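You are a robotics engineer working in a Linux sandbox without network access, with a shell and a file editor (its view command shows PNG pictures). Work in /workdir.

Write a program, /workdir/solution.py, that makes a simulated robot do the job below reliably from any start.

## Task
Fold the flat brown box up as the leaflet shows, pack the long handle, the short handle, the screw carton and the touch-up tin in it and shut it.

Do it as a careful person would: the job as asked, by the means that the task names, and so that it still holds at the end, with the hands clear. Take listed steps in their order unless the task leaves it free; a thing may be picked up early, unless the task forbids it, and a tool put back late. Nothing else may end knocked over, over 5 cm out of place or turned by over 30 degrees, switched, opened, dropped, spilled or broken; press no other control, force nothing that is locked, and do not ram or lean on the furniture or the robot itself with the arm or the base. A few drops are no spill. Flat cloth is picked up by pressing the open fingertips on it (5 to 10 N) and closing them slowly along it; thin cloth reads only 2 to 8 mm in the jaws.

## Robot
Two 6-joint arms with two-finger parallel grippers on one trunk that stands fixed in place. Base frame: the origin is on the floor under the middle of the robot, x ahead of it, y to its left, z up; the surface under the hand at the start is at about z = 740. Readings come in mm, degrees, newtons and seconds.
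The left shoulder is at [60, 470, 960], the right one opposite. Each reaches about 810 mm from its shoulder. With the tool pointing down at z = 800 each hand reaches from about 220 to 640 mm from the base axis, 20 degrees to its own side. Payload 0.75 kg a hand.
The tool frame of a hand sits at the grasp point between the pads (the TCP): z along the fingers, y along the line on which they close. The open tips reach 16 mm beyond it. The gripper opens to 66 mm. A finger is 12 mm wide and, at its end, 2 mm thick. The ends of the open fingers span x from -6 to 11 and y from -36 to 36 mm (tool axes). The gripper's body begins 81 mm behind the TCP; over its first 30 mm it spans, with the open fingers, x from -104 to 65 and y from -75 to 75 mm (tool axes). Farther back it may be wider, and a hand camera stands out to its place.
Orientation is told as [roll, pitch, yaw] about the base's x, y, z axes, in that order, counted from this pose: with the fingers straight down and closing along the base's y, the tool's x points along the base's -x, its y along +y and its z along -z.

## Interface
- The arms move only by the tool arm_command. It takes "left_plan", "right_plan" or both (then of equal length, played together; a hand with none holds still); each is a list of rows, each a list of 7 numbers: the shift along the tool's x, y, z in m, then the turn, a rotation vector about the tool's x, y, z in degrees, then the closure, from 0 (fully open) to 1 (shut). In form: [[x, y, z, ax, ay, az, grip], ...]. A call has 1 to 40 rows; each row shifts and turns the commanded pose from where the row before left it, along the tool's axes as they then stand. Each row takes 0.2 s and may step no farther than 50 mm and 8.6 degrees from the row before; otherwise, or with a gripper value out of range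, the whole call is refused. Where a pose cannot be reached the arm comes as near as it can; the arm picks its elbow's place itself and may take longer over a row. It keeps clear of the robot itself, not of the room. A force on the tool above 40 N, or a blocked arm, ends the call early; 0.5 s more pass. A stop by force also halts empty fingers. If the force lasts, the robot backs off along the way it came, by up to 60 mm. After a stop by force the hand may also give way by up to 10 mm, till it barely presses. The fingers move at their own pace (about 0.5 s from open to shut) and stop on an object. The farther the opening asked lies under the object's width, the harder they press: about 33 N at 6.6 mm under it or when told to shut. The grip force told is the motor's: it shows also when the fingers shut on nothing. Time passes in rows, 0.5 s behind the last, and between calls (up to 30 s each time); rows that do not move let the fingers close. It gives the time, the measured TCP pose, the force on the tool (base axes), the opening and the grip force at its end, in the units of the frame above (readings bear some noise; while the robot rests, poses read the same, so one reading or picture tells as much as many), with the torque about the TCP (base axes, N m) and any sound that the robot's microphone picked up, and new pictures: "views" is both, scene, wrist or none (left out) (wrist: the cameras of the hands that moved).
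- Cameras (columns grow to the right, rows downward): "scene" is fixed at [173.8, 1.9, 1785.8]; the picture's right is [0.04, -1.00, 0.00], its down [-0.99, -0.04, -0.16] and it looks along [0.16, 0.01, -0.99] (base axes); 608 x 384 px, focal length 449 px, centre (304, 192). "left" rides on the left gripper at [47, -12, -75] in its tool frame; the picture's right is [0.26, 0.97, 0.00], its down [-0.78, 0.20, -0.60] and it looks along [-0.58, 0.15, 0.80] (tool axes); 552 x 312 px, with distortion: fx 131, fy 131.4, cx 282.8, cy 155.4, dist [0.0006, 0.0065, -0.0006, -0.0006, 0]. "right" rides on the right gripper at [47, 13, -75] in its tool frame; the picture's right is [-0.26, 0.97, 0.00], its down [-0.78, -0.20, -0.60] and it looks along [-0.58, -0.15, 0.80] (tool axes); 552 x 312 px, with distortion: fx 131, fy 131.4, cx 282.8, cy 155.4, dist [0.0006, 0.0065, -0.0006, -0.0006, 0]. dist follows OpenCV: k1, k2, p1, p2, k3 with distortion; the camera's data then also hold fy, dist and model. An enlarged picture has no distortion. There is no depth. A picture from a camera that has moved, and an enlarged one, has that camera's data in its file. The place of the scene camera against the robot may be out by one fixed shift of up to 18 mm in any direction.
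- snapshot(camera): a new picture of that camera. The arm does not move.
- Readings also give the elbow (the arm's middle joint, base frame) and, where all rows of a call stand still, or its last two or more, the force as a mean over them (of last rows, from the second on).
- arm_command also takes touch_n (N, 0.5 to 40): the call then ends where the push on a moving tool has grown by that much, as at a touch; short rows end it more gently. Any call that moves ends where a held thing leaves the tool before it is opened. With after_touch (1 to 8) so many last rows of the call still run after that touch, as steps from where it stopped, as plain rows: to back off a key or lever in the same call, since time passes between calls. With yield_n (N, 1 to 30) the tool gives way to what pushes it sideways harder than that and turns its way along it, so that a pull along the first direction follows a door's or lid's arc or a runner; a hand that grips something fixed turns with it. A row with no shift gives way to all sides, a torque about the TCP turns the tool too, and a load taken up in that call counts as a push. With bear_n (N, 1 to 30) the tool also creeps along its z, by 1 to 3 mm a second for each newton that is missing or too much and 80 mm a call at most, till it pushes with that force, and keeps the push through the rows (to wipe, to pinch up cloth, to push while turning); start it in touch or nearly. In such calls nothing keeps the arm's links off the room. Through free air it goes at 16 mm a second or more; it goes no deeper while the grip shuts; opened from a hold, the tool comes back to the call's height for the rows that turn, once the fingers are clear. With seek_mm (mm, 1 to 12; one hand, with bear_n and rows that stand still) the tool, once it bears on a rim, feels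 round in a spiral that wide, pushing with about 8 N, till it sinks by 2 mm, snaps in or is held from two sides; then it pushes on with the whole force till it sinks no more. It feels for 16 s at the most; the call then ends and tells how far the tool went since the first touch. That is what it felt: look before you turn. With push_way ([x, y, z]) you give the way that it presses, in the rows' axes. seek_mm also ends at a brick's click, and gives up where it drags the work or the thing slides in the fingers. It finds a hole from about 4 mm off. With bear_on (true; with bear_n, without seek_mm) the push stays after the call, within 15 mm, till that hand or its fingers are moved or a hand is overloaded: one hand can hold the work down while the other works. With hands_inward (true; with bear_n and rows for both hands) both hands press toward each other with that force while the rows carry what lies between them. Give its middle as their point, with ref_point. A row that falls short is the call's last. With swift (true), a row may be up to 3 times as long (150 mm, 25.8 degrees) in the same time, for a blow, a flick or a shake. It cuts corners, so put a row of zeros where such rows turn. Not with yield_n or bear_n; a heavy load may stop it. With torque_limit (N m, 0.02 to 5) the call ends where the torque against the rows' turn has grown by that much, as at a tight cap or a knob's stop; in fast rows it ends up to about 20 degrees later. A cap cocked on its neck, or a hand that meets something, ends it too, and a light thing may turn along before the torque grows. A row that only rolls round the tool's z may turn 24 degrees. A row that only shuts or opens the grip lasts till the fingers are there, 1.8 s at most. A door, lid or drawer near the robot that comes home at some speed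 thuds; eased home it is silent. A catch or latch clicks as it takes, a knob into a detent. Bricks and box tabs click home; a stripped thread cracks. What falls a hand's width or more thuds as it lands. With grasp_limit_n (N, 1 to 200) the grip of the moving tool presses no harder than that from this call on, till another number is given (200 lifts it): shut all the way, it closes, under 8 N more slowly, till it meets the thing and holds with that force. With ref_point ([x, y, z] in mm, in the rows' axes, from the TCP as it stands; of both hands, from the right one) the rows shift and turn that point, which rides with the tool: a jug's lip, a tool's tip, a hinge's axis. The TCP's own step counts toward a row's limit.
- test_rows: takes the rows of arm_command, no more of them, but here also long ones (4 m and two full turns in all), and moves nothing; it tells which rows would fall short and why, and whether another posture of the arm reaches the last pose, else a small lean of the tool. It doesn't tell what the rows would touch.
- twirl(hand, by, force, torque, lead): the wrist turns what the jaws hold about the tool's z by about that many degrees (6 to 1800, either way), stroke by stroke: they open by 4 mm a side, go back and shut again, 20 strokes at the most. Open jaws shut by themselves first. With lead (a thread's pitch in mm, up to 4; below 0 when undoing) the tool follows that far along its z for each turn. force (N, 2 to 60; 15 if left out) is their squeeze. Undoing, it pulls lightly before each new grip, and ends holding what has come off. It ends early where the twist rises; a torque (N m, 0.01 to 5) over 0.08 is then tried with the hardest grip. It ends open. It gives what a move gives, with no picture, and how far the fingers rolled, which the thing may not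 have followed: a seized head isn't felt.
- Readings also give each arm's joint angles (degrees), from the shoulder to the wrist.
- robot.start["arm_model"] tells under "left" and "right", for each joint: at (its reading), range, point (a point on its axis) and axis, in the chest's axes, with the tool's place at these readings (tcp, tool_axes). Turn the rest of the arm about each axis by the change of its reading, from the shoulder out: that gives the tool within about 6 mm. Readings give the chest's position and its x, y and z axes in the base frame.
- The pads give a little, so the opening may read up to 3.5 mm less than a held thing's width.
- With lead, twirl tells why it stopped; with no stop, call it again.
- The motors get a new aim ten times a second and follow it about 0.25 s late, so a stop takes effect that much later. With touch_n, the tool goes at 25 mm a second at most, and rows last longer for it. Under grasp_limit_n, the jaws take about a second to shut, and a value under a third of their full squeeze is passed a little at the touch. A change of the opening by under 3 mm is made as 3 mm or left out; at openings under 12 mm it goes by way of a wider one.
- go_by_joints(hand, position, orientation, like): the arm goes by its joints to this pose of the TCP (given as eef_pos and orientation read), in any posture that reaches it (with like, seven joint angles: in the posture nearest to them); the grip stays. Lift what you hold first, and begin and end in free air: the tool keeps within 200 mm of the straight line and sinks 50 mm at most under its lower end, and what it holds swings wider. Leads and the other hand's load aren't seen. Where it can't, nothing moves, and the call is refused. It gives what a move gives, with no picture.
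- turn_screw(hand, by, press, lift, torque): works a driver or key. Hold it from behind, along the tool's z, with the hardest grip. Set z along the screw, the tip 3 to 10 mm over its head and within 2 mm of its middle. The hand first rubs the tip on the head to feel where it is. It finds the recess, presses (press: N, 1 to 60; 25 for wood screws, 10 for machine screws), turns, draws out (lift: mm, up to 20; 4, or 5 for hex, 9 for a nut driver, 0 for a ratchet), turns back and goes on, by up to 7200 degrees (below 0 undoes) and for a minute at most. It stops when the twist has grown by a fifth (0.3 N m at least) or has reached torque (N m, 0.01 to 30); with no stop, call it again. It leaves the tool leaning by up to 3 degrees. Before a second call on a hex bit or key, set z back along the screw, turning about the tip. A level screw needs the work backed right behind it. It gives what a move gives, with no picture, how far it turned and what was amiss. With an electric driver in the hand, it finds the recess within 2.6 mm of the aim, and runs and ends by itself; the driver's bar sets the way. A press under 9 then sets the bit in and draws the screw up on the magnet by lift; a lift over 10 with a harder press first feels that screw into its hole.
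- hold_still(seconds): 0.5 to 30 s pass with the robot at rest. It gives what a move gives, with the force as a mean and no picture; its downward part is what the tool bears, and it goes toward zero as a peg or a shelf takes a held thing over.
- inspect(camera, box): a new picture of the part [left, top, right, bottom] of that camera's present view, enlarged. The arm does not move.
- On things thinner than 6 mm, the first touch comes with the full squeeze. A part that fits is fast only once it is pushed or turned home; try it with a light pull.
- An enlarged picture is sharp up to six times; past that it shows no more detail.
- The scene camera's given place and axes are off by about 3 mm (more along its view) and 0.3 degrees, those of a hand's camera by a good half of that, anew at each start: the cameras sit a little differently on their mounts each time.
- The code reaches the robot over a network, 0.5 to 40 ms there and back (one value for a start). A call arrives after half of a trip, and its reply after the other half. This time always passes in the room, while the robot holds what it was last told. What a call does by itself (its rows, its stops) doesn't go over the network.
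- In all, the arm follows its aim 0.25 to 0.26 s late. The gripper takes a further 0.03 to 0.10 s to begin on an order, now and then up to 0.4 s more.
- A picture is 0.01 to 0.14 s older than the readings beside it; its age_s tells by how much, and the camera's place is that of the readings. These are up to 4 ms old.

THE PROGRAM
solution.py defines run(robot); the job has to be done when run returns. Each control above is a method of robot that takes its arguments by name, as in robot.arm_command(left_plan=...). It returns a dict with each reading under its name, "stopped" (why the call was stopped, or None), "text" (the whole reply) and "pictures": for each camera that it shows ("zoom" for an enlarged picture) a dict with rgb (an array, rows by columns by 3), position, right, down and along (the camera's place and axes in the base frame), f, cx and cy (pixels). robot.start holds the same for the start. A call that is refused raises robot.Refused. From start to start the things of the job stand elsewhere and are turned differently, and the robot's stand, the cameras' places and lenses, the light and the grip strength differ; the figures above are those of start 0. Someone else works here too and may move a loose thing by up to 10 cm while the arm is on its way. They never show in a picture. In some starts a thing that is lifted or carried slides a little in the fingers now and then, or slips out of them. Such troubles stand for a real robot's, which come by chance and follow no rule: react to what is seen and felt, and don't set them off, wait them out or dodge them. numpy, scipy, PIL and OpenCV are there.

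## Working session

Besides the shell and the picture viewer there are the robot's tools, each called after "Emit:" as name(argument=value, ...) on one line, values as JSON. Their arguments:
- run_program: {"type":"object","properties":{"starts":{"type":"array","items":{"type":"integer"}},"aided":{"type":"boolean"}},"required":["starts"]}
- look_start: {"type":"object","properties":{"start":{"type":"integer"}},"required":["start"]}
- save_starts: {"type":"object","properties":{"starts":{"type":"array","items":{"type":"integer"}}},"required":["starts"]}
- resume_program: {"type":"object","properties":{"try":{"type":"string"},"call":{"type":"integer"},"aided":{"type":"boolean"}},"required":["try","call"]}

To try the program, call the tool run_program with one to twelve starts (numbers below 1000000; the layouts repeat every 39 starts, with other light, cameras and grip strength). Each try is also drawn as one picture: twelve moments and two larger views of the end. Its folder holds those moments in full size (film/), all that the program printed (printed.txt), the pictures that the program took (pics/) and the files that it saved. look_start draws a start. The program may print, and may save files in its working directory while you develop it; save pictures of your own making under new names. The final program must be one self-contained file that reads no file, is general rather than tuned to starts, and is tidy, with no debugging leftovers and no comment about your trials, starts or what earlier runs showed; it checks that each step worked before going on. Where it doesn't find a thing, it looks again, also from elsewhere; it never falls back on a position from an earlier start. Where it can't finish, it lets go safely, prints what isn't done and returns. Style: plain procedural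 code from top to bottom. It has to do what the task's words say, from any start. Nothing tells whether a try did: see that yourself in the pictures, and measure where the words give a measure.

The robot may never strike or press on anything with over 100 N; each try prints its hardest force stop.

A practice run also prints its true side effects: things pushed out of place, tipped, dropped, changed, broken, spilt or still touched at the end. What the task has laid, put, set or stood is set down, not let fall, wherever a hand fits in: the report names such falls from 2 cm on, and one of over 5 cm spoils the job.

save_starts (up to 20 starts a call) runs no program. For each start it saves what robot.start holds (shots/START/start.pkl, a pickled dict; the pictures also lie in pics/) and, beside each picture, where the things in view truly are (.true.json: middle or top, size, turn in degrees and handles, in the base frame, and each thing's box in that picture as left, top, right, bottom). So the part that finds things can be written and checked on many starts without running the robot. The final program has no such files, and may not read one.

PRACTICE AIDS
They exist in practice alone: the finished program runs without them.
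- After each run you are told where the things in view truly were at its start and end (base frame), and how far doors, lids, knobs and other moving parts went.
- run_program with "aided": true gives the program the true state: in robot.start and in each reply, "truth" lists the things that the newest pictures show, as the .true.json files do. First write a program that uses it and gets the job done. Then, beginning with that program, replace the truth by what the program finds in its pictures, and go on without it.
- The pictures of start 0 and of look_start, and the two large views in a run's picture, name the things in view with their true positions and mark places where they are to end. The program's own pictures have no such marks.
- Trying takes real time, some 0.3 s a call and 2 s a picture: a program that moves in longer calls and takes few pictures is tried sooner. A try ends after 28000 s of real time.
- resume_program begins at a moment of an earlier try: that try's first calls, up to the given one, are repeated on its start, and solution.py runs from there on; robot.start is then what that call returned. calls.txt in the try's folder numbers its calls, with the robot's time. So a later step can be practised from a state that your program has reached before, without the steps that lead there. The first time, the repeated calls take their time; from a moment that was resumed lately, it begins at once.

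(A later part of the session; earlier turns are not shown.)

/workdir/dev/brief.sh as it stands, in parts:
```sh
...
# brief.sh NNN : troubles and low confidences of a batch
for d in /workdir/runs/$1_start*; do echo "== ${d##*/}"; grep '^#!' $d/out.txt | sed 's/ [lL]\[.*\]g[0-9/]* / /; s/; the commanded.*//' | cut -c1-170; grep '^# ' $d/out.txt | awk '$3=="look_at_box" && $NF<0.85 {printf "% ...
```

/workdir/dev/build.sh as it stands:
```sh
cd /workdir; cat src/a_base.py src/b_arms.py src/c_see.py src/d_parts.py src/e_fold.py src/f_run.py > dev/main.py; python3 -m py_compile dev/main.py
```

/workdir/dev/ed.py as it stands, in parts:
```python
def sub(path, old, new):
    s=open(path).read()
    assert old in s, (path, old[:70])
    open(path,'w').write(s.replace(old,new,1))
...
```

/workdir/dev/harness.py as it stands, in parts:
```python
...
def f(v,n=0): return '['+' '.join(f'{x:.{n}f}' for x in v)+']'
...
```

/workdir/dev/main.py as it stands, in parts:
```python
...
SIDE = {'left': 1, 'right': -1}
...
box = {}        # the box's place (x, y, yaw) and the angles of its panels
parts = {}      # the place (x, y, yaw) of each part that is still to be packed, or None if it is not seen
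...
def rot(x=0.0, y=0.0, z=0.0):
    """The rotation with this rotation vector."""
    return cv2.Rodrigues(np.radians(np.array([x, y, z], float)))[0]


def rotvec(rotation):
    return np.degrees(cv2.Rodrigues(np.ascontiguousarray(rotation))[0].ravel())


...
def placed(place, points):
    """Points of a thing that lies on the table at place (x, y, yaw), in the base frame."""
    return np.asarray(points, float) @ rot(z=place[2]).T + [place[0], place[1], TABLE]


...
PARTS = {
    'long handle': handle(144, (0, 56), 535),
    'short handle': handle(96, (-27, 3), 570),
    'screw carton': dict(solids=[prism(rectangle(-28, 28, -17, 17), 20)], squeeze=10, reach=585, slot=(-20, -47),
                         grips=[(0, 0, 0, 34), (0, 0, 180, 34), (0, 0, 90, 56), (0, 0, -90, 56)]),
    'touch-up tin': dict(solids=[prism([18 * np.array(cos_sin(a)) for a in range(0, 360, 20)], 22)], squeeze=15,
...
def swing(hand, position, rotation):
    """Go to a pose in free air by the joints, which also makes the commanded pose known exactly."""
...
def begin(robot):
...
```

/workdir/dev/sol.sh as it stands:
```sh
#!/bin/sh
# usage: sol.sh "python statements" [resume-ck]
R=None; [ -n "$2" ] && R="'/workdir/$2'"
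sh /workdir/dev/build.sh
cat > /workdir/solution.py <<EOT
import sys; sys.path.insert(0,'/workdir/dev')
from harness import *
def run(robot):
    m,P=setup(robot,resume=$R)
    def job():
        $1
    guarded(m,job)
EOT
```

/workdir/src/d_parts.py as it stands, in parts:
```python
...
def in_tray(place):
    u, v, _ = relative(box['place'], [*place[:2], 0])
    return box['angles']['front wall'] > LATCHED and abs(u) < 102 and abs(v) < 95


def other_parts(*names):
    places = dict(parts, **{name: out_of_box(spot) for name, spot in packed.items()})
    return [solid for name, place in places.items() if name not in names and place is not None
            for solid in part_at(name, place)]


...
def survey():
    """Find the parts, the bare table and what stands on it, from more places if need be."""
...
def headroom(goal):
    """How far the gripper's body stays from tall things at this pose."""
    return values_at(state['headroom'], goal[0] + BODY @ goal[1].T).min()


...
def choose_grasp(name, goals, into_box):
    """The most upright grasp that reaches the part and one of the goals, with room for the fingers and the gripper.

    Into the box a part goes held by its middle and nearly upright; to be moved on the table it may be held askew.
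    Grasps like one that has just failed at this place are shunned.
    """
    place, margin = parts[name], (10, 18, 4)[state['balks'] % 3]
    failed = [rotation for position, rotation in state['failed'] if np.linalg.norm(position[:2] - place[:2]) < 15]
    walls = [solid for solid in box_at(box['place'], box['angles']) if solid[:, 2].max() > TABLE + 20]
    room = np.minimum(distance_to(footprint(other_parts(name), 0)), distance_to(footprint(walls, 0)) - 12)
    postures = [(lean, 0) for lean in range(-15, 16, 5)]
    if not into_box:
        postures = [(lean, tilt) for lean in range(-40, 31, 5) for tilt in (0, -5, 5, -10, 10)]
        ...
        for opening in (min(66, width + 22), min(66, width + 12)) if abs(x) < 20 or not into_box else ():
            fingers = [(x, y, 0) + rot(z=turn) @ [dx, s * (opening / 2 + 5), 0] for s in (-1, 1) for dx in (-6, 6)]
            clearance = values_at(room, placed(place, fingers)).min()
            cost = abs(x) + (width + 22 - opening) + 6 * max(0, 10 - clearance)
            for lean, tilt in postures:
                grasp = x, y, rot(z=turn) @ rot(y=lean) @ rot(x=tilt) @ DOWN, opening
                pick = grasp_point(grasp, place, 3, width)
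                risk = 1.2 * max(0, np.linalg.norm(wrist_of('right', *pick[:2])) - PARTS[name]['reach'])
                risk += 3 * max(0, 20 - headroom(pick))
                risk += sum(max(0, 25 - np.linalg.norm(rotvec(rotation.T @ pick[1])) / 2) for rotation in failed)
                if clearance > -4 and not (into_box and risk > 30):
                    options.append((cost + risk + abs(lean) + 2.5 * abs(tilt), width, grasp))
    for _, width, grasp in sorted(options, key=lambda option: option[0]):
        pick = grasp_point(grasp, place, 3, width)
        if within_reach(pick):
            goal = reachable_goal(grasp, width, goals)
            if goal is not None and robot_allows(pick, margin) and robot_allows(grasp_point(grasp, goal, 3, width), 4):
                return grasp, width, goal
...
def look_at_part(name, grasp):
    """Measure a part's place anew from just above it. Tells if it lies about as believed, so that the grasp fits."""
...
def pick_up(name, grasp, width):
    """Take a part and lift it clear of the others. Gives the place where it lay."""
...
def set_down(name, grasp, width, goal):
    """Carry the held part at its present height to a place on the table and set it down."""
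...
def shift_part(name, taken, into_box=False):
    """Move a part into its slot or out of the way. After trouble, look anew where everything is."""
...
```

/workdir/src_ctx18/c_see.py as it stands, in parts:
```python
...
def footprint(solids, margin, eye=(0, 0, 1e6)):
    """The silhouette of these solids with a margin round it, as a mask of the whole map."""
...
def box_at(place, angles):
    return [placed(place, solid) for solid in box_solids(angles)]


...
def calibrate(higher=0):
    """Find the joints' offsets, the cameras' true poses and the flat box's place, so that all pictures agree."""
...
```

View /workdir/dev/c3031.png

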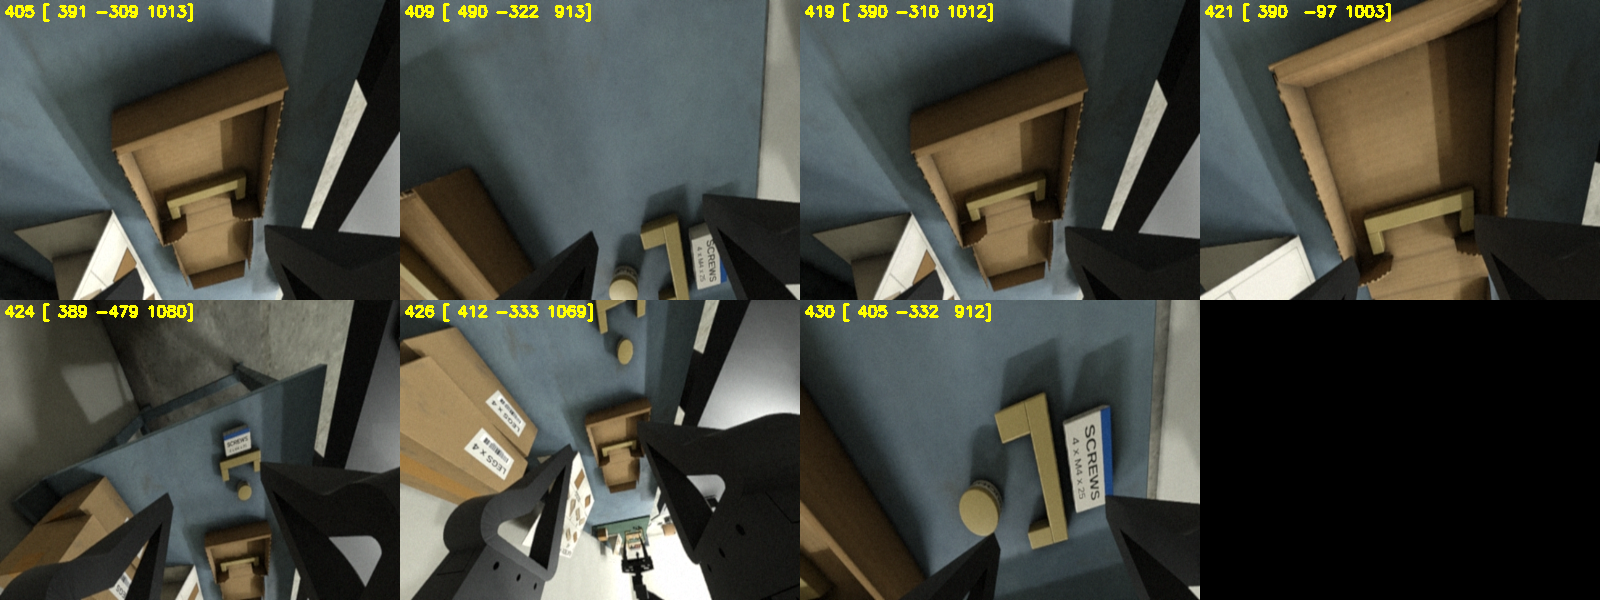

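```bash
cd /workdir && grep -n -A4 'def distance_to\|def values_at' src/c_see.py && PYTHONPATH=dev python3 - <<'EOF'
from ed import *
sub(D,'''                risk += 3 * max(0, 20 - headroom(pick))
''','''                risk += 3 * max(0, 20 - headroom(pick)) + 60 * (clearance < 2 and not in_tray(place))
''')
sub(D,'''    Into the box a part goes held by its middle and nearly upright; to be moved on the table it may be held askew.
    Grasps like''','''    Into the box a part goes held by its middle and nearly upright; to be moved on the table, as when it lies too close
    to another, it may be held askew. Grasps like''')
EOF
sed -n '/^def choose_grasp/,/^    place, margin/p' src/d_parts.py
cat >> dev/harness.py <<'EOF'
def crowd(m,P,target,neighbour='screw carton',gap=6):
    "practice only: set a neighbour down right beside a handle's bar"
    h=m.parts[target]; half=17 if neighbour=='screw carton' else 18
    xy=m.placed(h,[0,20+gap+half,0])[:2]
    grips=m.PARTS[neighbour]['grips']
    m.PARTS[neighbour]['grips']=[g for g in grips if g[2] in (90,-90,270)]
    plan=m.choose_grasp(neighbour,[(*xy,h[2]),(*xy,h[2]+180)],False)
    m.PARTS[neighbour]['grips']=grips
    if not plan: print('#! cannot crowd'); return
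    m.look_at_part(target,plan[0]); h=m.parts[target]; xy=m.placed(h,[0,20+gap+half,0])[:2]
    m.look_at_part(neighbour,plan[0]); m.pick_up(neighbour,*plan[:2]); m.set_down(neighbour,plan[0],plan[1],(*xy,plan[2][2]))
    m.survey()
def crowd_test(m,P):
    m.begin(P)
    for hand,s in m.SIDE.items(): m.swing(hand,np.array([300,s*450,1000.]),m.rot(z=-s*90)@m.DOWN)
    any(m.calibrate(h) for h in (40,0,20)); m.survey()
    taken=m.footprint(m.box_at(m.box['place'],m.box['angles']),45)
    plan_move=m.plan_move
    def pm(name,*a):
        r=plan_move(name,*a); print('#! plan',name,'grip',r[0][:2],'open',r[0][3],'lean',f(m.rotvec(r[0][2]@m.DOWN)),'to',f(r[2])); return r
    m.plan_move=pm
    for target in ('long handle','short handle'):
        room=m.parking_places
        m.parking_places=lambda name,t:room(name,t|m.footprint(m.other_parts(name),45)) or room(name,t)
        m.shift_part(target,taken); m.parking_places=room
        crowd(m,P,target)
        print('#! before',*[n[:5]+f(P.T[n]['centre'])+f"{P.T[n]['yaw']:.0f}" for n in m.PARTS if n in P.T])
        m.shift_part(target,taken); m.survey()
        print('#! after ',*[n[:5]+f(P.T[n]['centre'])+f"{P.T[n]['yaw']:.0f}" for n in m.PARTS if n in P.T])
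EOF
```

```text
71:def values_at(layer, points):
72-    columns, rows = np.clip(points[:, :2] - CORNER, 0, np.array(layer.shape[::-1]) - 1).astype(int).T
73-    return layer[rows, columns]
74-
75-
--
80:def distance_to(mask):
81-    return cv2.distanceTransform((~mask).astype(np.uint8), cv2.DIST_L2, 3)
82-
83-
84-def grown(mask, by):
def choose_grasp(name, goals, into_box):
    """The most upright grasp that reaches the part and one of the goals, with room for the fingers and the gripper.

    Into the box a part goes held by its middle and nearly upright; to be moved on the table, as when it lies too close
    to another, it may be held askew. Grasps like one that has just failed at this place are shunned.
    """
    place, margin = parts[name], (10, 18, 4)[state['balks'] % 3]
```

```bash
cd /workdir && sh dev/sol.sh "crowd_test(m,P)" && awk 'length>120' dev/main.py
```

```text
(no output)
```

Emit:
run_program(starts=[3022,3023,3025,3027,3030,3032], aided=true)

```text
start 3022: the program ran to its end; ended at 254 s after 118 calls; force stops 0; side effects: none; picture: runs/125_start3022/film.png
truly, at the start (base frame, mm): flat brown box middle [360.0, 66.0, 741.0], turned -2.0 degrees; long handle middle [601.0, -190.0, 748.0], turned -168.0 degrees; flat brown box inside top [360.0, 68.0, 743.0], turned -2.0 degrees; short handle middle [395.0, -193.0, 748.0], turned -166.0 degrees; screw carton middle [295.0, -248.0, 750.0], turned -154.0 degrees; touch-up tin middle [477.0, -105.0, 751.0], turned 5.0 degrees; flat brown box inner wall middle [354.0, -104.0, 741.0], turned to 0.0 degrees (shut 90.0, open 0.0); flat brown box left side middle [234.0, 71.0, 741.0], turned to 0.0 degrees (shut 90.0, open 0.0); flat brown box back wall middle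 [364.0, 182.0, 741.0], turned to -0.0 degrees (shut 90.0, open 0.0); flat brown box wall top middle [355.0, -77.0, 741.0], turned to -0.0 degrees (shut 90.0, open 0.0); flat brown box front wall middle [356.0, -49.0, 741.0], turned to -0.0 degrees (shut 90.0, open 0.0); flat brown box right side middle [485.0, 62.0, 741.0], turned to 0.0 degrees (shut 90.0, open 0.0); flat brown box left back ear middle [238.0, 186.0, 741.0], turned to 0.0 degrees (shut 90.0, open 0.0); flat brown box left front ear middle [230.0, -47.0, 741.0], turned to -0.0 degrees (shut 90.0, open 0.0); flat brown box right back ear middle [489.0, 177.0, 741.0], turned to 0.0 degrees (shut 90.0, open 0.0); flat brown box right front ear middle [481.0, -55.0, 741.0], turned to -0.0 degrees (shut 90.0, open 0.0)
truly, at the end (base frame, mm): flat brown box middle [360.0, 66.0, 741.0], turned -2.0 degrees; long handle middle [288.0, -292.0, 748.0], turned -90.0 degrees; flat brown box inside top [360.0, 68.0, 743.0], turned -2.0 degrees; short handle middle [374.0, -245.0, 748.0], turned -89.0 degrees; screw carton middle [439.0, -246.0, 750.0], turned -90.0 degrees; touch-up tin middle [477.0, -105.0, 751.0], turned 5.0 degrees; flat brown box lid flap middle [371.0, 398.0, 741.0], turned to 0.0 degrees (shut 90.0, open 0.0); flat brown box lid middle [367.0, 293.0, 741.0], turned to 0.0 degrees (shut 90.0, open 0.0); flat brown box left lid wing middle [252.0, 300.0, 741.0], turned to 0.0 degrees (shut 90.0, open 0.0); flat brown box right lid wing middle [483.0, 292.0, 741.0], turned to 0.0 degrees (shut 90.0, open 0.0); flat brown box back wall middle [364.0, 182.0, 741.0], turned to -0.0 degrees (shut 90.0, open 0.0); flat brown box inner wall middle [354.0, -104.0, 741.0], turned to 0.0 degrees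 (shut 90.0, open 0.0); flat brown box left back ear middle [238.0, 186.0, 741.0], turned to 0.0 degrees (shut 90.0, open 0.0); flat brown box wall top middle [355.0, -77.0, 741.0], turned to -0.0 degrees (shut 90.0, open 0.0); flat brown box right front ear middle [481.0, -55.0, 741.0], turned to -0.0 degrees (shut 90.0, open 0.0); flat brown box front wall middle [356.0, -49.0, 741.0], turned to -0.0 degrees (shut 90.0, open 0.0)
truly, parts that move: flat brown box inner wall turns from 90 (shut) to 0 (open) degrees: 0 at the start, 0 to 0 on the way, 0 at the end; flat brown box left side turns from 90 (shut) to 0 (open) degrees: 0 at the start, 0 to 0 on the way, 0 at the end; flat brown box back wall turns from 90 (shut) to 0 (open) degrees: -0 at the start, -0 to -0 on the way, -0 at the end; flat brown box wall top turns from 90 (shut) to 0 (open) degrees: -0 at the start, -0 to -0 on the way, -0 at the end; flat brown box front wall turns from 90 (shut) to 0 (open) degrees: -0 at the start, -0 to -0 on the way, -0 at the end; flat brown box right side turns from 90 (shut) to 0 (open) degrees: 0 at the start, 0 to 0 on the way, 0 at the end; flat brown box left back ear turns from 90 (shut) to 0 (open) degrees: 0 at the start, 0 to 0 on the way, 0 at the end; flat brown box left front ear turns from 90 (shut) to 0 (open) degrees: -0 at the start, -0 to -0 on the way, -0 at the end

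start 3023: the program ran to its end; ended at 261 s after 117 calls; force stops 0; side effects: none; picture: runs/125_start3023/film.png
truly, at the start (base frame, mm): flat brown box middle [440.0, 95.0, 741.0], turned 10.0 degrees; long handle middle [456.0, -206.0, 748.0], turned -5.0 degrees; flat brown box inside top [440.0, 97.0, 743.0], turned 10.0 degrees; short handle middle [382.0, -304.0, 748.0], turned 21.0 degrees; screw carton middle [636.0, -275.0, 750.0], turned 71.0 degrees; touch-up tin middle [528.0, -325.0, 751.0], turned -154.0 degrees; flat brown box left side middle [316.0, 74.0, 741.0], turned to 0.0 degrees (shut 90.0, open 0.0); flat brown box left front ear middle [336.0, -42.0, 741.0], turned to -0.0 degrees (shut 90.0, open 0.0); flat brown box front wall middle [460.0, -19.0, 741.0], turned to -0.0 degrees (shut 90.0, open 0.0); flat brown box left back ear middle [297.0, 188.0, 741.0], turned to 0.0 degrees (shut 90.0, open 0.0); flat brown box wall top middle [464.0, -46.0, 741.0], turned to -0.0 degrees (shut 90.0, open 0.0); flat brown box back wall middle [420.0, 209.0, 741.0], turned to -0.0 degrees (shut 90.0, open 0.0); flat brown box inner wall middle [469.0, -72.0, 741.0], turned to 0.0 degrees (shut 90.0, open 0.0); flat brown box right side middle [564.0, 116.0, 741.0], turned to 0.0 degrees (shut 90.0, open 0.0); flat brown box right front ear middle [584.0, 1.0, 741.0], turned to -0.0 degrees (shut 90.0, open 0.0); flat brown box left lid wing middle [287.0, 302.0, 741.0], turned to 0.0 degrees (shut 90.0, open 0.0)
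truly, at the end (base frame, mm): flat brown box middle [440.0, 95.0, 741.0], turned 10.0 degrees; long handle middle [424.0, -374.0, 748.0], turned -135.0 degrees; flat brown box inside top [440.0, 97.0, 743.0], turned 10.0 degrees; short handle middle [364.0, -195.0, 748.0], turned -180.0 degrees; screw carton middle [370.0, -293.0, 750.0], turned 91.0 degrees; touch-up tin middle [528.0, -325.0, 751.0], turned -154.0 degrees; flat brown box lid flap middle [384.0, 423.0, 741.0], turned to 0.0 degrees (shut 90.0, open 0.0); flat brown box left lid wing middle [287.0, 302.0, 741.0], turned to 0.0 degrees (shut 90.0, open 0.0); flat brown box lid middle [402.0, 318.0, 741.0], turned to 0.0 degrees (shut 90.0, open 0.0); flat brown box left back ear middle [297.0, 188.0, 741.0], turned to 0.0 degrees (shut 90.0, open 0.0); flat brown box back wall middle [420.0, 209.0, 741.0], turned to -0.0 degrees (shut 90.0, open 0.0); flat brown box right lid wing middle [515.0, 341.0, 741.0], turned to 0.0 degrees (shut 90.0, open 0.0); flat brown box inner wall middle [469.0, -72.0, 741.0], turned to 0.0 degrees (shut 90.0, open 0.0); flat brown box wall top middle [464.0, -46.0, 741.0], turned to -0.0 degrees (shut 90.0, open 0.0); flat brown box left front ear middle [336.0, -42.0, 741.0], turned to -0.0 degrees (shut 90.0, open 0.0); flat brown box right back ear middle [544.0, 230.0, 741.0], turned to 0.0 degrees (shut 90.0, open 0.0)
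truly, parts that move: flat brown box left side turns from 90 (shut) to 0 (open) degrees: 0 at the start, 0 to 0 on the way, 0 at the end; flat brown box left front ear turns from 90 (shut) to 0 (open) degrees: -0 at the start, -0 to -0 on the way, -0 at the end; flat brown box front wall turns from 90 (shut) to 0 (open) degrees: -0 at the start, -0 to -0 on the way, -0 at the end; flat brown box left back ear turns from 90 (shut) to 0 (open) degrees: 0 at the start, 0 to 0 on the way, 0 at the end; flat brown box wall top turns from 90 (shut) to 0 (open) degrees: -0 at the start, -0 to -0 on the way, -0 at the end; flat brown box back wall turns from 90 (shut) to 0 (open) degrees: -0 at the start, -0 to -0 on the way, -0 at the end; flat brown box inner wall turns from 90 (shut) to 0 (open) degrees: 0 at the start, 0 to 0 on the way, 0 at the end; flat brown box right side turns from 90 (shut) to 0 (open) degrees: 0 at the start, 0 to 0 on the way, 0 at the end

start 3025: the program ran to its end; ended at 220 s after 96 calls; force stops 0; side effects: none; picture: runs/125_start3025/film.png
truly, at the start (base frame, mm): flat brown box middle [398.0, 112.0, 741.0], turned -11.0 degrees; long handle middle [334.0, -201.0, 748.0], turned 12.0 degrees; flat brown box inside top [399.0, 114.0, 743.0], turned -11.0 degrees; short handle middle [373.0, -352.0, 748.0], turned 112.0 degrees; screw carton middle [521.0, -135.0, 750.0], turned 172.0 degrees; touch-up tin middle [475.0, -231.0, 751.0], turned 43.0 degrees; flat brown box left front ear middle [253.0, 20.0, 741.0], turned to -0.0 degrees (shut 90.0, open 0.0); flat brown box left side middle [275.0, 136.0, 741.0], turned to 0.0 degrees (shut 90.0, open 0.0); flat brown box inner wall middle [367.0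, -55.0, 741.0], turned to 0.0 degrees (shut 90.0, open 0.0); flat brown box front wall middle [377.0, -1.0, 741.0], turned to -0.0 degrees (shut 90.0, open 0.0); flat brown box wall top middle [372.0, -28.0, 741.0], turned to -0.0 degrees (shut 90.0, open 0.0); flat brown box left back ear middle [296.0, 249.0, 741.0], turned to 0.0 degrees (shut 90.0, open 0.0); flat brown box right front ear middle [500.0, -26.0, 741.0], turned to -0.0 degrees (shut 90.0, open 0.0); flat brown box back wall middle [420.0, 226.0, 741.0], turned to -0.0 degrees (shut 90.0, open 0.0); flat brown box right side middle [522.0, 89.0, 741.0], turned to 0.0 degrees (shut 90.0, open 0.0); flat brown box right back ear middle [543.0, 203.0, 741.0], turned to 0.0 degrees (shut 90.0, open 0.0)
truly, at the end (base frame, mm): flat brown box middle [398.0, 112.0, 741.0], turned -11.0 degrees; long handle middle [442.0, -289.0, 748.0], turned -45.0 degrees; flat brown box inside top [399.0, 114.0, 743.0], turned -11.0 degrees; short handle middle [323.0, -312.0, 748.0], turned -45.0 degrees; screw carton middle [622.0, -371.0, 750.0], turned -100.0 degrees; touch-up tin middle [475.0, -231.0, 751.0], turned 43.0 degrees; packed carton middle [765.0, -360.0, 790.0], turned -86.0 degrees; flat brown box left lid wing middle [327.0, 359.0, 741.0], turned to 0.0 degrees (shut 90.0, open 0.0); packed carton middle [765.0, -352.0, 890.0], turned -95.0 degrees; flat brown box lid middle [440.0, 335.0, 741.0], turned to 0.0 degrees (shut 90.0, open 0.0); flat brown box left back ear middle [296.0, 249.0, 741.0], turned to 0.0 degrees (shut 90.0, open 0.0); flat brown box lid flap middle [460.0, 439.0, 741.0], turned to 0.0 degrees (shut 90.0, open 0.0); flat brown box back wall middle [420.0, 226.0, 741.0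], turned to -0.0 degrees (shut 90.0, open 0.0); flat brown box right lid wing middle [554.0, 317.0, 741.0], turned to 0.0 degrees (shut 90.0, open 0.0); flat brown box left side middle [275.0, 136.0, 741.0], turned to 0.0 degrees (shut 90.0, open 0.0); flat brown box right front ear middle [500.0, -26.0, 741.0], turned to -0.0 degrees (shut 90.0, open 0.0)
truly, parts that move: flat brown box left front ear turns from 90 (shut) to 0 (open) degrees: -0 at the start, -0 to -0 on the way, -0 at the end; flat brown box left side turns from 90 (shut) to 0 (open) degrees: 0 at the start, 0 to 0 on the way, 0 at the end; flat brown box inner wall turns from 90 (shut) to 0 (open) degrees: 0 at the start, 0 to 0 on the way, 0 at the end; flat brown box front wall turns from 90 (shut) to 0 (open) degrees: -0 at the start, -0 to -0 on the way, -0 at the end; flat brown box wall top turns from 90 (shut) to 0 (open) degrees: -0 at the start, -0 to -0 on the way, -0 at the end; flat brown box left back ear turns from 90 (shut) to 0 (open) degrees: 0 at the start, 0 to 0 on the way, 0 at the end; flat brown box right front ear turns from 90 (shut) to 0 (open) degrees: -0 at the start, -0 to -0 on the way, -0 at the end; flat brown box back wall turns from 90 (shut) to 0 (open) degrees: -0 at the start, -0 to -0 on the way, -0 at the end

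start 3027: the program ran to its end; ended at 317 s after 139 calls; force stops 0; side effects: none; picture: runs/125_start3027/film.png
truly, at the start (base frame, mm): flat brown box middle [407.0, 173.0, 741.0], turned 22.0 degrees; long handle middle [417.0, -127.0, 748.0], turned 146.0 degrees; flat brown box inside top [407.0, 175.0, 743.0], turned 22.0 degrees; short handle middle [409.0, -273.0, 748.0], turned 8.0 degrees; screw carton middle [264.0, -201.0, 750.0], turned 20.0 degrees; touch-up tin middle [541.0, -144.0, 751.0], turned 104.0 degrees; flat brown box left side middle [291.0, 126.0, 741.0], turned to 0.0 degrees (shut 90.0, open 0.0); flat brown box front wall middle [451.0, 66.0, 741.0], turned to -0.0 degrees (shut 90.0, open 0.0); flat brown box back wall middle [364.0, 281.0, 741.0], turned to -0.0 degrees (shut 90.0, open 0.0); flat brown box wall top middle [461.0, 41.0, 741.0], turned to -0.0 degrees (shut 90.0, open 0.0); flat brown box right side middle [524.0, 221.0, 741.0], turned to 0.0 degrees (shut 90.0, open 0.0); flat brown box left back ear middle [248.0, 233.0, 741.0], turned to 0.0 degrees (shut 90.0, open 0.0); flat brown box left front ear middle [335.0, 17.0, 741.0], turned to -0.0 degrees (shut 90.0, open 0.0); flat brown box inner wall middle [471.0, 16.0, 741.0], turned to 0.0 degrees (shut 90.0, open 0.0); flat brown box right back ear middle [480.0, 327.0, 741.0], turned to 0.0 degrees (shut 90.0, open 0.0); flat brown box right front ear middle [568.0, 112.0, 741.0], turned to -0.0 degrees (shut 90.0, open 0.0)
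truly, at the end (base frame, mm): flat brown box middle [407.0, 173.0, 741.0], turned 22.0 degrees; long handle middle [417.0, -346.0, 748.0], turned 180.0 degrees; flat brown box inside top [407.0, 175.0, 743.0], turned 22.0 degrees; short handle middle [489.0, -209.0, 748.0], turned 180.0 degrees; screw carton middle [475.0, -281.0, 750.0], turned 180.0 degrees; touch-up tin middle [541.0, -144.0, 751.0], turned 104.0 degrees; flat brown box lid middle [322.0, 383.0, 741.0], turned to 0.0 degrees (shut 90.0, open 0.0); flat brown box back wall middle [364.0, 281.0, 741.0], turned to -0.0 degrees (shut 90.0, open 0.0); flat brown box right lid wing middle [428.0, 430.0, 741.0], turned to 0.0 degrees (shut 90.0, open 0.0); flat brown box lid flap middle [282.0, 481.0, 741.0], turned to 0.0 degrees (shut 90.0, open 0.0); flat brown box left lid wing middle [214.0, 343.0, 741.0], turned to 0.0 degrees (shut 90.0, open 0.0); flat brown box right back ear middle [480.0, 327.0, 741.0], turned to 0.0 degrees (shut 90.0, open 0.0); flat brown box left back ear middle [248.0, 233.0, 741.0], turned to 0.0 degrees (shut 90.0, open 0.0); flat brown box right side middle [524.0, 221.0, 741.0], turned to 0.0 degrees (shut 90.0, open 0.0); flat brown box left side middle [291.0, 126.0, 741.0], turned to 0.0 degrees (shut 90.0, open 0.0); packed carton middle [765.0, -352.0, 890.0], turned -95.0 degrees
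truly, parts that move: flat brown box left side turns from 90 (shut) to 0 (open) degrees: 0 at the start, 0 to 0 on the way, 0 at the end; flat brown box front wall turns from 90 (shut) to 0 (open) degrees: -0 at the start, -0 to -0 on the way, -0 at the end; flat brown box back wall turns from 90 (shut) to 0 (open) degrees: -0 at the start, -0 to -0 on the way, -0 at the end; flat brown box wall top turns from 90 (shut) to 0 (open) degrees: -0 at the start, -0 to -0 on the way, -0 at the end; flat brown box right side turns from 90 (shut) to 0 (open) degrees: 0 at the start, 0 to 0 on the way, 0 at the end; flat brown box left back ear turns from 90 (shut) to 0 (open) degrees: 0 at the start, 0 to 0 on the way, 0 at the end; flat brown box left front ear turns from 90 (shut) to 0 (open) degrees: -0 at the start, -0 to -0 on the way, -0 at the end; flat brown box inner wall turns from 90 (shut) to 0 (open) degrees: 0 at the start, 0 to 0 on the way, 0 at the end

start 3030: the program ran to its end; ended at 312 s after 133 calls; force stops 0; side effects: none; picture: runs/125_start3030/film.png
truly, at the start (base frame, mm): flat brown box middle [371.0, 148.0, 741.0], turned 7.0 degrees; long handle middle [557.0, -128.0, 748.0], turned 176.0 degrees; flat brown box inside top [371.0, 149.0, 743.0], turned 7.0 degrees; short handle middle [368.0, -127.0, 748.0], turned 27.0 degrees; screw carton middle [304.0, -224.0, 750.0], turned 141.0 degrees; touch-up tin middle [507.0, -63.0, 751.0], turned -155.0 degrees; flat brown box left side middle [247.0, 133.0, 741.0], turned to 0.0 degrees (shut 90.0, open 0.0); flat brown box front wall middle [385.0, 33.0, 741.0], turned to -0.0 degrees (shut 90.0, open 0.0); flat brown box inner wall middle [391.0, -21.0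, 741.0], turned to 0.0 degrees (shut 90.0, open 0.0); flat brown box left front ear middle [260.0, 16.0, 741.0], turned to -0.0 degrees (shut 90.0, open 0.0); flat brown box wall top middle [388.0, 6.0, 741.0], turned to -0.0 degrees (shut 90.0, open 0.0); flat brown box back wall middle [358.0, 263.0, 741.0], turned to -0.0 degrees (shut 90.0, open 0.0); flat brown box left back ear middle [233.0, 247.0, 741.0], turned to 0.0 degrees (shut 90.0, open 0.0); flat brown box right side middle [496.0, 162.0, 741.0], turned to 0.0 degrees (shut 90.0, open 0.0); flat brown box right front ear middle [510.0, 46.0, 741.0], turned to -0.0 degrees (shut 90.0, open 0.0); flat brown box right back ear middle [482.0, 277.0, 741.0], turned to 0.0 degrees (shut 90.0, open 0.0)
truly, at the end (base frame, mm): flat brown box middle [371.0, 148.0, 741.0], turned 7.0 degrees; long handle middle [282.0, -343.0, 748.0], turned 91.0 degrees; flat brown box inside top [371.0, 149.0, 743.0], turned 7.0 degrees; short handle middle [350.0, -366.0, 748.0], turned -89.0 degrees; screw carton middle [424.0, -363.0, 750.0], turned 1.0 degrees; touch-up tin middle [507.0, -63.0, 751.0], turned -155.0 degrees; flat brown box lid middle [345.0, 372.0, 741.0], turned to 0.0 degrees (shut 90.0, open 0.0); flat brown box right lid wing middle [459.0, 389.0, 741.0], turned to 0.0 degrees (shut 90.0, open 0.0); flat brown box lid flap middle [332.0, 478.0, 741.0], turned to 0.0 degrees (shut 90.0, open 0.0); flat brown box back wall middle [358.0, 263.0, 741.0], turned to -0.0 degrees (shut 90.0, open 0.0); flat brown box left lid wing middle [230.0, 362.0, 741.0], turned to 0.0 degrees (shut 90.0, open 0.0); flat brown box right back ear middle [482.0, 277.0, 741.0], turned to 0.0 degrees (shut 90.0,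 open 0.0); flat brown box left back ear middle [233.0, 247.0, 741.0], turned to 0.0 degrees (shut 90.0, open 0.0); flat brown box right side middle [496.0, 162.0, 741.0], turned to 0.0 degrees (shut 90.0, open 0.0); flat brown box left side middle [247.0, 133.0, 741.0], turned to 0.0 degrees (shut 90.0, open 0.0); flat brown box inner wall middle [391.0, -21.0, 741.0], turned to 0.0 degrees (shut 90.0, open 0.0)
truly, parts that move: flat brown box left side turns from 90 (shut) to 0 (open) degrees: 0 at the start, 0 to 0 on the way, 0 at the end; flat brown box front wall turns from 90 (shut) to 0 (open) degrees: -0 at the start, -0 to -0 on the way, -0 at the end; flat brown box inner wall turns from 90 (shut) to 0 (open) degrees: 0 at the start, 0 to 0 on the way, 0 at the end; flat brown box left front ear turns from 90 (shut) to 0 (open) degrees: -0 at the start, -0 to -0 on the way, -0 at the end; flat brown box wall top turns from 90 (shut) to 0 (open) degrees: -0 at the start, -0 to -0 on the way, -0 at the end; flat brown box back wall turns from 90 (shut) to 0 (open) degrees: -0 at the start, -0 to -0 on the way, -0 at the end; flat brown box left back ear turns from 90 (shut) to 0 (open) degrees: 0 at the start, 0 to 0 on the way, 0 at the end; flat brown box right side turns from 90 (shut) to 0 (open) degrees: 0 at the start, 0 to 0 on the way, 0 at the end

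start 3032: the program ran to its end; ended at 429 s after 152 calls; force stops 0; side effects: none; picture: runs/125_start3032/film.png
truly, at the start (base frame, mm): flat brown box middle [333.0, 310.0, 741.0], turned -17.0 degrees; long handle middle [246.0, -39.0, 748.0], turned -84.0 degrees; flat brown box inside top [334.0, 312.0, 743.0], turned -17.0 degrees; short handle middle [522.0, -10.0, 748.0], turned 49.0 degrees; screw carton middle [363.0, -202.0, 750.0], turned -46.0 degrees; touch-up tin middle [405.0, 20.0, 751.0], turned -82.0 degrees; flat brown box front wall middle [300.0, 199.0, 741.0], turned to -0.0 degrees (shut 90.0, open 0.0); flat brown box right side middle [454.0, 274.0, 741.0], turned to 0.0 degrees (shut 90.0, open 0.0); flat brown box right front ear middle [419.0, 161.0, 741.0], turned to -0.0 degrees (shut 90.0, open 0.0); flat brown box wall top middle [292.0, 173.0, 741.0], turned to -0.0 degrees (shut 90.0, open 0.0); flat brown box inner wall middle [284.0, 147.0, 741.0], turned to 0.0 degrees (shut 90.0, open 0.0); flat brown box back wall middle [367.0, 421.0, 741.0], turned to -0.0 degrees (shut 90.0, open 0.0); flat brown box right back ear middle [487.0, 384.0, 741.0], turned to 0.0 degrees (shut 90.0, open 0.0); flat brown box left side middle [213.0, 347.0, 741.0], turned to 0.0 degrees (shut 90.0, open 0.0); flat brown box left front ear middle [179.0, 234.0, 741.0], turned to -0.0 degrees (shut 90.0, open 0.0); leaflet middle [669.0, 285.0, 873.0], turned -89.0 degrees
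truly, at the end (base frame, mm): flat brown box middle [333.0, 310.0, 741.0], turned -17.0 degrees; long handle middle [460.0, -301.0, 748.0], turned -179.0 degrees; flat brown box inside top [334.0, 312.0, 743.0], turned -17.0 degrees; short handle middle [282.0, -283.0, 748.0], turned -89.0 degrees; screw carton middle [344.0, -282.0, 750.0], turned 90.0 degrees; touch-up tin middle [405.0, 20.0, 751.0], turned -82.0 degrees; flat brown box back wall middle [367.0, 421.0, 741.0], turned to -0.0 degrees (shut 90.0, open 0.0); flat brown box left back ear middle [247.0, 457.0, 741.0], turned to 0.0 degrees (shut 90.0, open 0.0); flat brown box lid middle [399.0, 527.0, 741.0], turned to 0.0 degrees (shut 90.0, open 0.0); flat brown box left lid wing middle [289.0, 563.0, 741.0], turned to 0.0 degrees (shut 90.0, open 0.0); flat brown box left side middle [213.0, 347.0, 741.0], turned to 0.0 degrees (shut 90.0, open 0.0); flat brown box right back ear middle [487.0, 384.0, 741.0], turned to 0.0 degrees (shut 90.0, open 0.0); flat brown box right lid wing middle [511.0, 496.0, 741.0], turned to 0.0 degrees (shut 90.0, open 0.0); flat brown box lid flap middle [430.0, 628.0, 741.0], turned to 0.0 degrees (shut 90.0, open 0.0); flat brown box right side middle [454.0, 274.0, 741.0], turned to 0.0 degrees (shut 90.0, open 0.0); packed carton middle [715.0, -202.0, 890.0], turned -95.0 degrees
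truly, parts that move: flat brown box front wall turns from 90 (shut) to 0 (open) degrees: -0 at the start, -0 to -0 on the way, -0 at the end; flat brown box right side turns from 90 (shut) to 0 (open) degrees: 0 at the start, 0 to 0 on the way, 0 at the end; flat brown box right front ear turns from 90 (shut) to 0 (open) degrees: -0 at the start, -0 to -0 on the way, -0 at the end; flat brown box wall top turns from 90 (shut) to 0 (open) degrees: -0 at the start, -0 to -0 on the way, -0 at the end; flat brown box inner wall turns from 90 (shut) to 0 (open) degrees: 0 at the start, 0 to 0 on the way, 0 at the end; flat brown box back wall turns from 90 (shut) to 0 (open) degrees: -0 at the start, -0 to -0 on the way, -0 at the end; flat brown box right back ear turns from 90 (shut) to 0 (open) degrees: 0 at the start, 0 to 0 on the way, 0 at the end; flat brown box left side turns from 90 (shut) to 0 (open) degrees: 0 at the start, 0 to 0 on the way, 0 at the end
```

```bash
cd /workdir && cp fallback_124.py solution.py; for d in runs/125_start*; do echo == ${d##*_}; grep '^#!' $d/out.txt | sed 's/ [lL]\[.*\]g[0-9/]* / /; s/; the commanded.*//; s/touch\[.*//' | cut -c4-130; done; echo; grep -v '^[0-9]* survey' runs/125_start3025/out.txt | sed -n '/cannot crowd\|before/,$p' | sed 's/ [lL]\[[^]]*\]e\[[^]]*\]F\[[^]]*\]g[0-9/]*//' | cut -c1-170 | head -20
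```

```text
== start3022
plan long handle grip (0, 12) open 38 lean [0 20 0] to [340 -448 0]
before long [330 -448 748]-1 short[395 -193 748]-166 screw[327 -411 750]-1 
plan long handle grip (64.0, -10) open 38 lean [0 0 90] to [292 -292 -90]
after  long [288 -292 748]-90 short[395 -193 748]-166 screw[327 -411 750]-1 
plan short handle grip (0, 12) open 38 lean [0 0 0] to [400 -244 -90]
before long [288 -292 748]-90 short[396 -244 748]-90 screw[439 -246 750]-90 
plan short handle grip (-40.0, -10) open 38 lean [0 0 90] to [376 -244 -90]
after  long [288 -292 748]-90 short[374 -245 748]-89 screw[439 -246 750]-90 
== start3023
plan long handle grip (0, 12) open 38 lean [0 0 0] to [388 -436 -135]
before long [389 -437 748]-135 short[382 -304 748]21 screw[422 -471 750]44 
plan long handle grip (-64.0, -10) open 38 lean [0 0 90] to [424 -376 -135]
after  long [424 -374 748]-135 short[382 -304 748]21 screw[422 -471 750]44 
plan short handle grip (0, 12) open 38 lean [0 0 0] to [328 -292 -90]
before long [424 -374 748]-135 short[327 -292 748]-89 screw[370 -293 750]91 
plan short handle grip (-40.0, -10) open 38 lean [0 0 90] to [364 -196 -180]
after  long [424 -374 748]-135 short[364 -195 748]-180 screw[370 -293 750]91 
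== start3025
plan long handle grip (0, 12) open 38 lean [0 0 0] to [496 -376 -90]
before long [489 -387 748]-90 short[373 -352 748]112 screw[528 -389 750]-90 
plan long handle grip (-64.0, -10) open 38 lean [0 0 90] to [448 -280 -45]
after  long [442 -289 748]-45 short[373 -352 748]112 screw[528 -389 750]-90 
plan short handle grip (0, 12) open 38 lean [0 0 0] to [328 -304 -45]
Traceback (most recent call last):
  File "/workdir/dev/harness.py", line 112, in guarded
    try: fn()
         ~~^^
  File "solution.py", line 6, in job
    crowd_test(m,P)
    ~~~~~~~~~~^^^^^
  File "/workdir/dev/harness.py", line 167, in crowd_test
    crowd(m,P,target)
    ~~~~~^^^^^^^^^^^^
  File "/workdir/dev/harness.py", line 152, in crowd
    m.look_at_part(neighbour,plan[0]); m.pick_up(neighbour,*plan[:2]); m.set_down(neighbour,plan[0],plan[1],(*xy,plan[2][2]))
                                       ~~~~~~~~~^^^^^^^^^^^^^^^^^^^^^
  File "/workdir/dev/main.py", line 1169, in pick_up
    raise Trouble(f'the jaws did not close on the {name}')
main.Trouble: the jaws did not close on the screw carton

== start3027
plan long handle grip (0, 12) open 38 lean [0 0 0] to [424 -448 0]
before long [430 -453 748]0 short[409 -273 748]8 screw[430 -415 750]180 
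plan long handle grip (-64.0, -10) open 38 lean [0 0 90] to [412 -340 -180]
after  long [417 -346 748]180 short[409 -273 748]8 screw[430 -415 750]180 
plan short handle grip (0, 12) open 38 lean [0 0 0] to [472 -232 -180]
before long [417 -346 748]180 short[476 -240 748]180 screw[475 -281 750]180 
plan short handle grip (-40.0, -10) open 38 lean [0 0 90] to [484 -208 -180]
after  long [417 -346 748]180 short[489 -209 748]180 screw[475 -281 750]180 
== start3030
plan long handle grip (0, 12) open 38 lean [0 25 0] to [340 -400 0]
Moving the long handle: the jaws did not close on the long handle
before long [544 -222 748]168 short[368 -127 748]27 screw[533 -267 750]-13 
plan long handle grip (64.0, -10) open 38 lean [0 0 90] to [280 -340 90]
after  long [282 -343 748]91 short[368 -127 748]27 screw[533 -267 750]-13 
plan short handle grip (0, 12) open 38 lean [0 0 0] to [424 -400 0]
before long [282 -343 748]91 short[423 -402 748]0 screw[424 -363 750]1 
plan short handle grip (-40.0, -10) open 38 lean [0 0 90] to [352 -364 -90]
after  long [282 -343 748]91 short[350 -366 748]-89 screw[424 -363 750]1 
== start3032
plan long handle grip (0, 12) open 38 lean [0 0 0] to [472 -304 -180]
before long [460 -307 748]-180 short[522 -10 748]49 screw[459 -354 750]-179 
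plan long handle grip (0, 12) open 38 lean [0 0 0] to [340 -304 -180]
Moving the long handle: the jaws did not close on the long handle
after  long [460 -301 748]-179 short[522 -10 748]49 screw[465 -338 750]-179 
plan short handle grip (0, 12) open 38 lean [0 -30 0] to [316 -280 -90]
before long [460 -301 748]-179 short[304 -282 748]-90 screw[344 -282 750]90 
plan short handle grip (-40.0, -10) open 38 lean [0 0 90] to [292 -280 -90]
after  long [460 -301 748]-179 short[282 -283 748]-89 screw[344 -282 750]90 

#! before long [489 -387 748]-90 short[373 -352 748]112 screw[528 -389 750]-90 touch[475 -231 751]43
#! plan long handle grip (-64.0, -10) open 38 lean [0 0 90] to [448 -280 -45]
66 look_at_part  R[169 -410 95]e[1 -1 -1]F[-9 -3 1]g65 
# 67 look_at_part 2s long [495 -379]err[6 8 0]z748
68 pick_up  R[168 -413 17]e[1 -2 -1]F[-4 -1 9]g38 
69 pick_up  R[168 -413 17]e[0 -2 -2]F[2 0 3]g16/21 
70 pick_up  R[165 -413 53]e[-2 -2 -8]F[-0 1 -9]g16/21 
71 set_down  R[63 -355 54]e[-2 -3 -7]F[8 5 -9]g16/21 
72 set_down  R[64 -355 17]e[-2 -2 -3]F[-2 -2 3]g16/21 
73 release  R[65 -352 105]e[-0 1 -1]F[-0 1 -5]g25 
# 78 survey 6s long [446 -280]err[4 10 0]z748 short[378 -343]err[5 9 0]z748 screw[535 -380]err[7 10 0]z750 touch[478 -222]err[4 10 0]z751 edge191
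#! after  long [442 -289 748]-45 short[373 -352 748]112 screw[528 -389 750]-90 touch[475 -231 751]43
#! plan short handle grip (0, 12) open 38 lean [0 0 0] to [328 -304 -45]
81 look_at_part  R[53 -462 94]e[1 -1 -2]F[-0 1 4]g66 
# 82 look_at_part 2s short[378 -345]err[5 7 0]z748
83 pick_up  R[52 -466 17]e[-1 -2 -1]F[-5 -1 10]g37 
84 pick_up  R[52 -466 17]e[-0 -2 -2]F[-0 -0 -0]g16/21 
85 pick_up  R[54 -464 56]e[1 -0 -5]F[-1 1 -9]g16/21 
86 set_down  R[16 -423 57]e[-2 -2 -4]F[2 -0 -8]g16/21 
87 set_down  R[16 -422 18]e[-1 -2 -2]F[0 0 2]g16/21 
```

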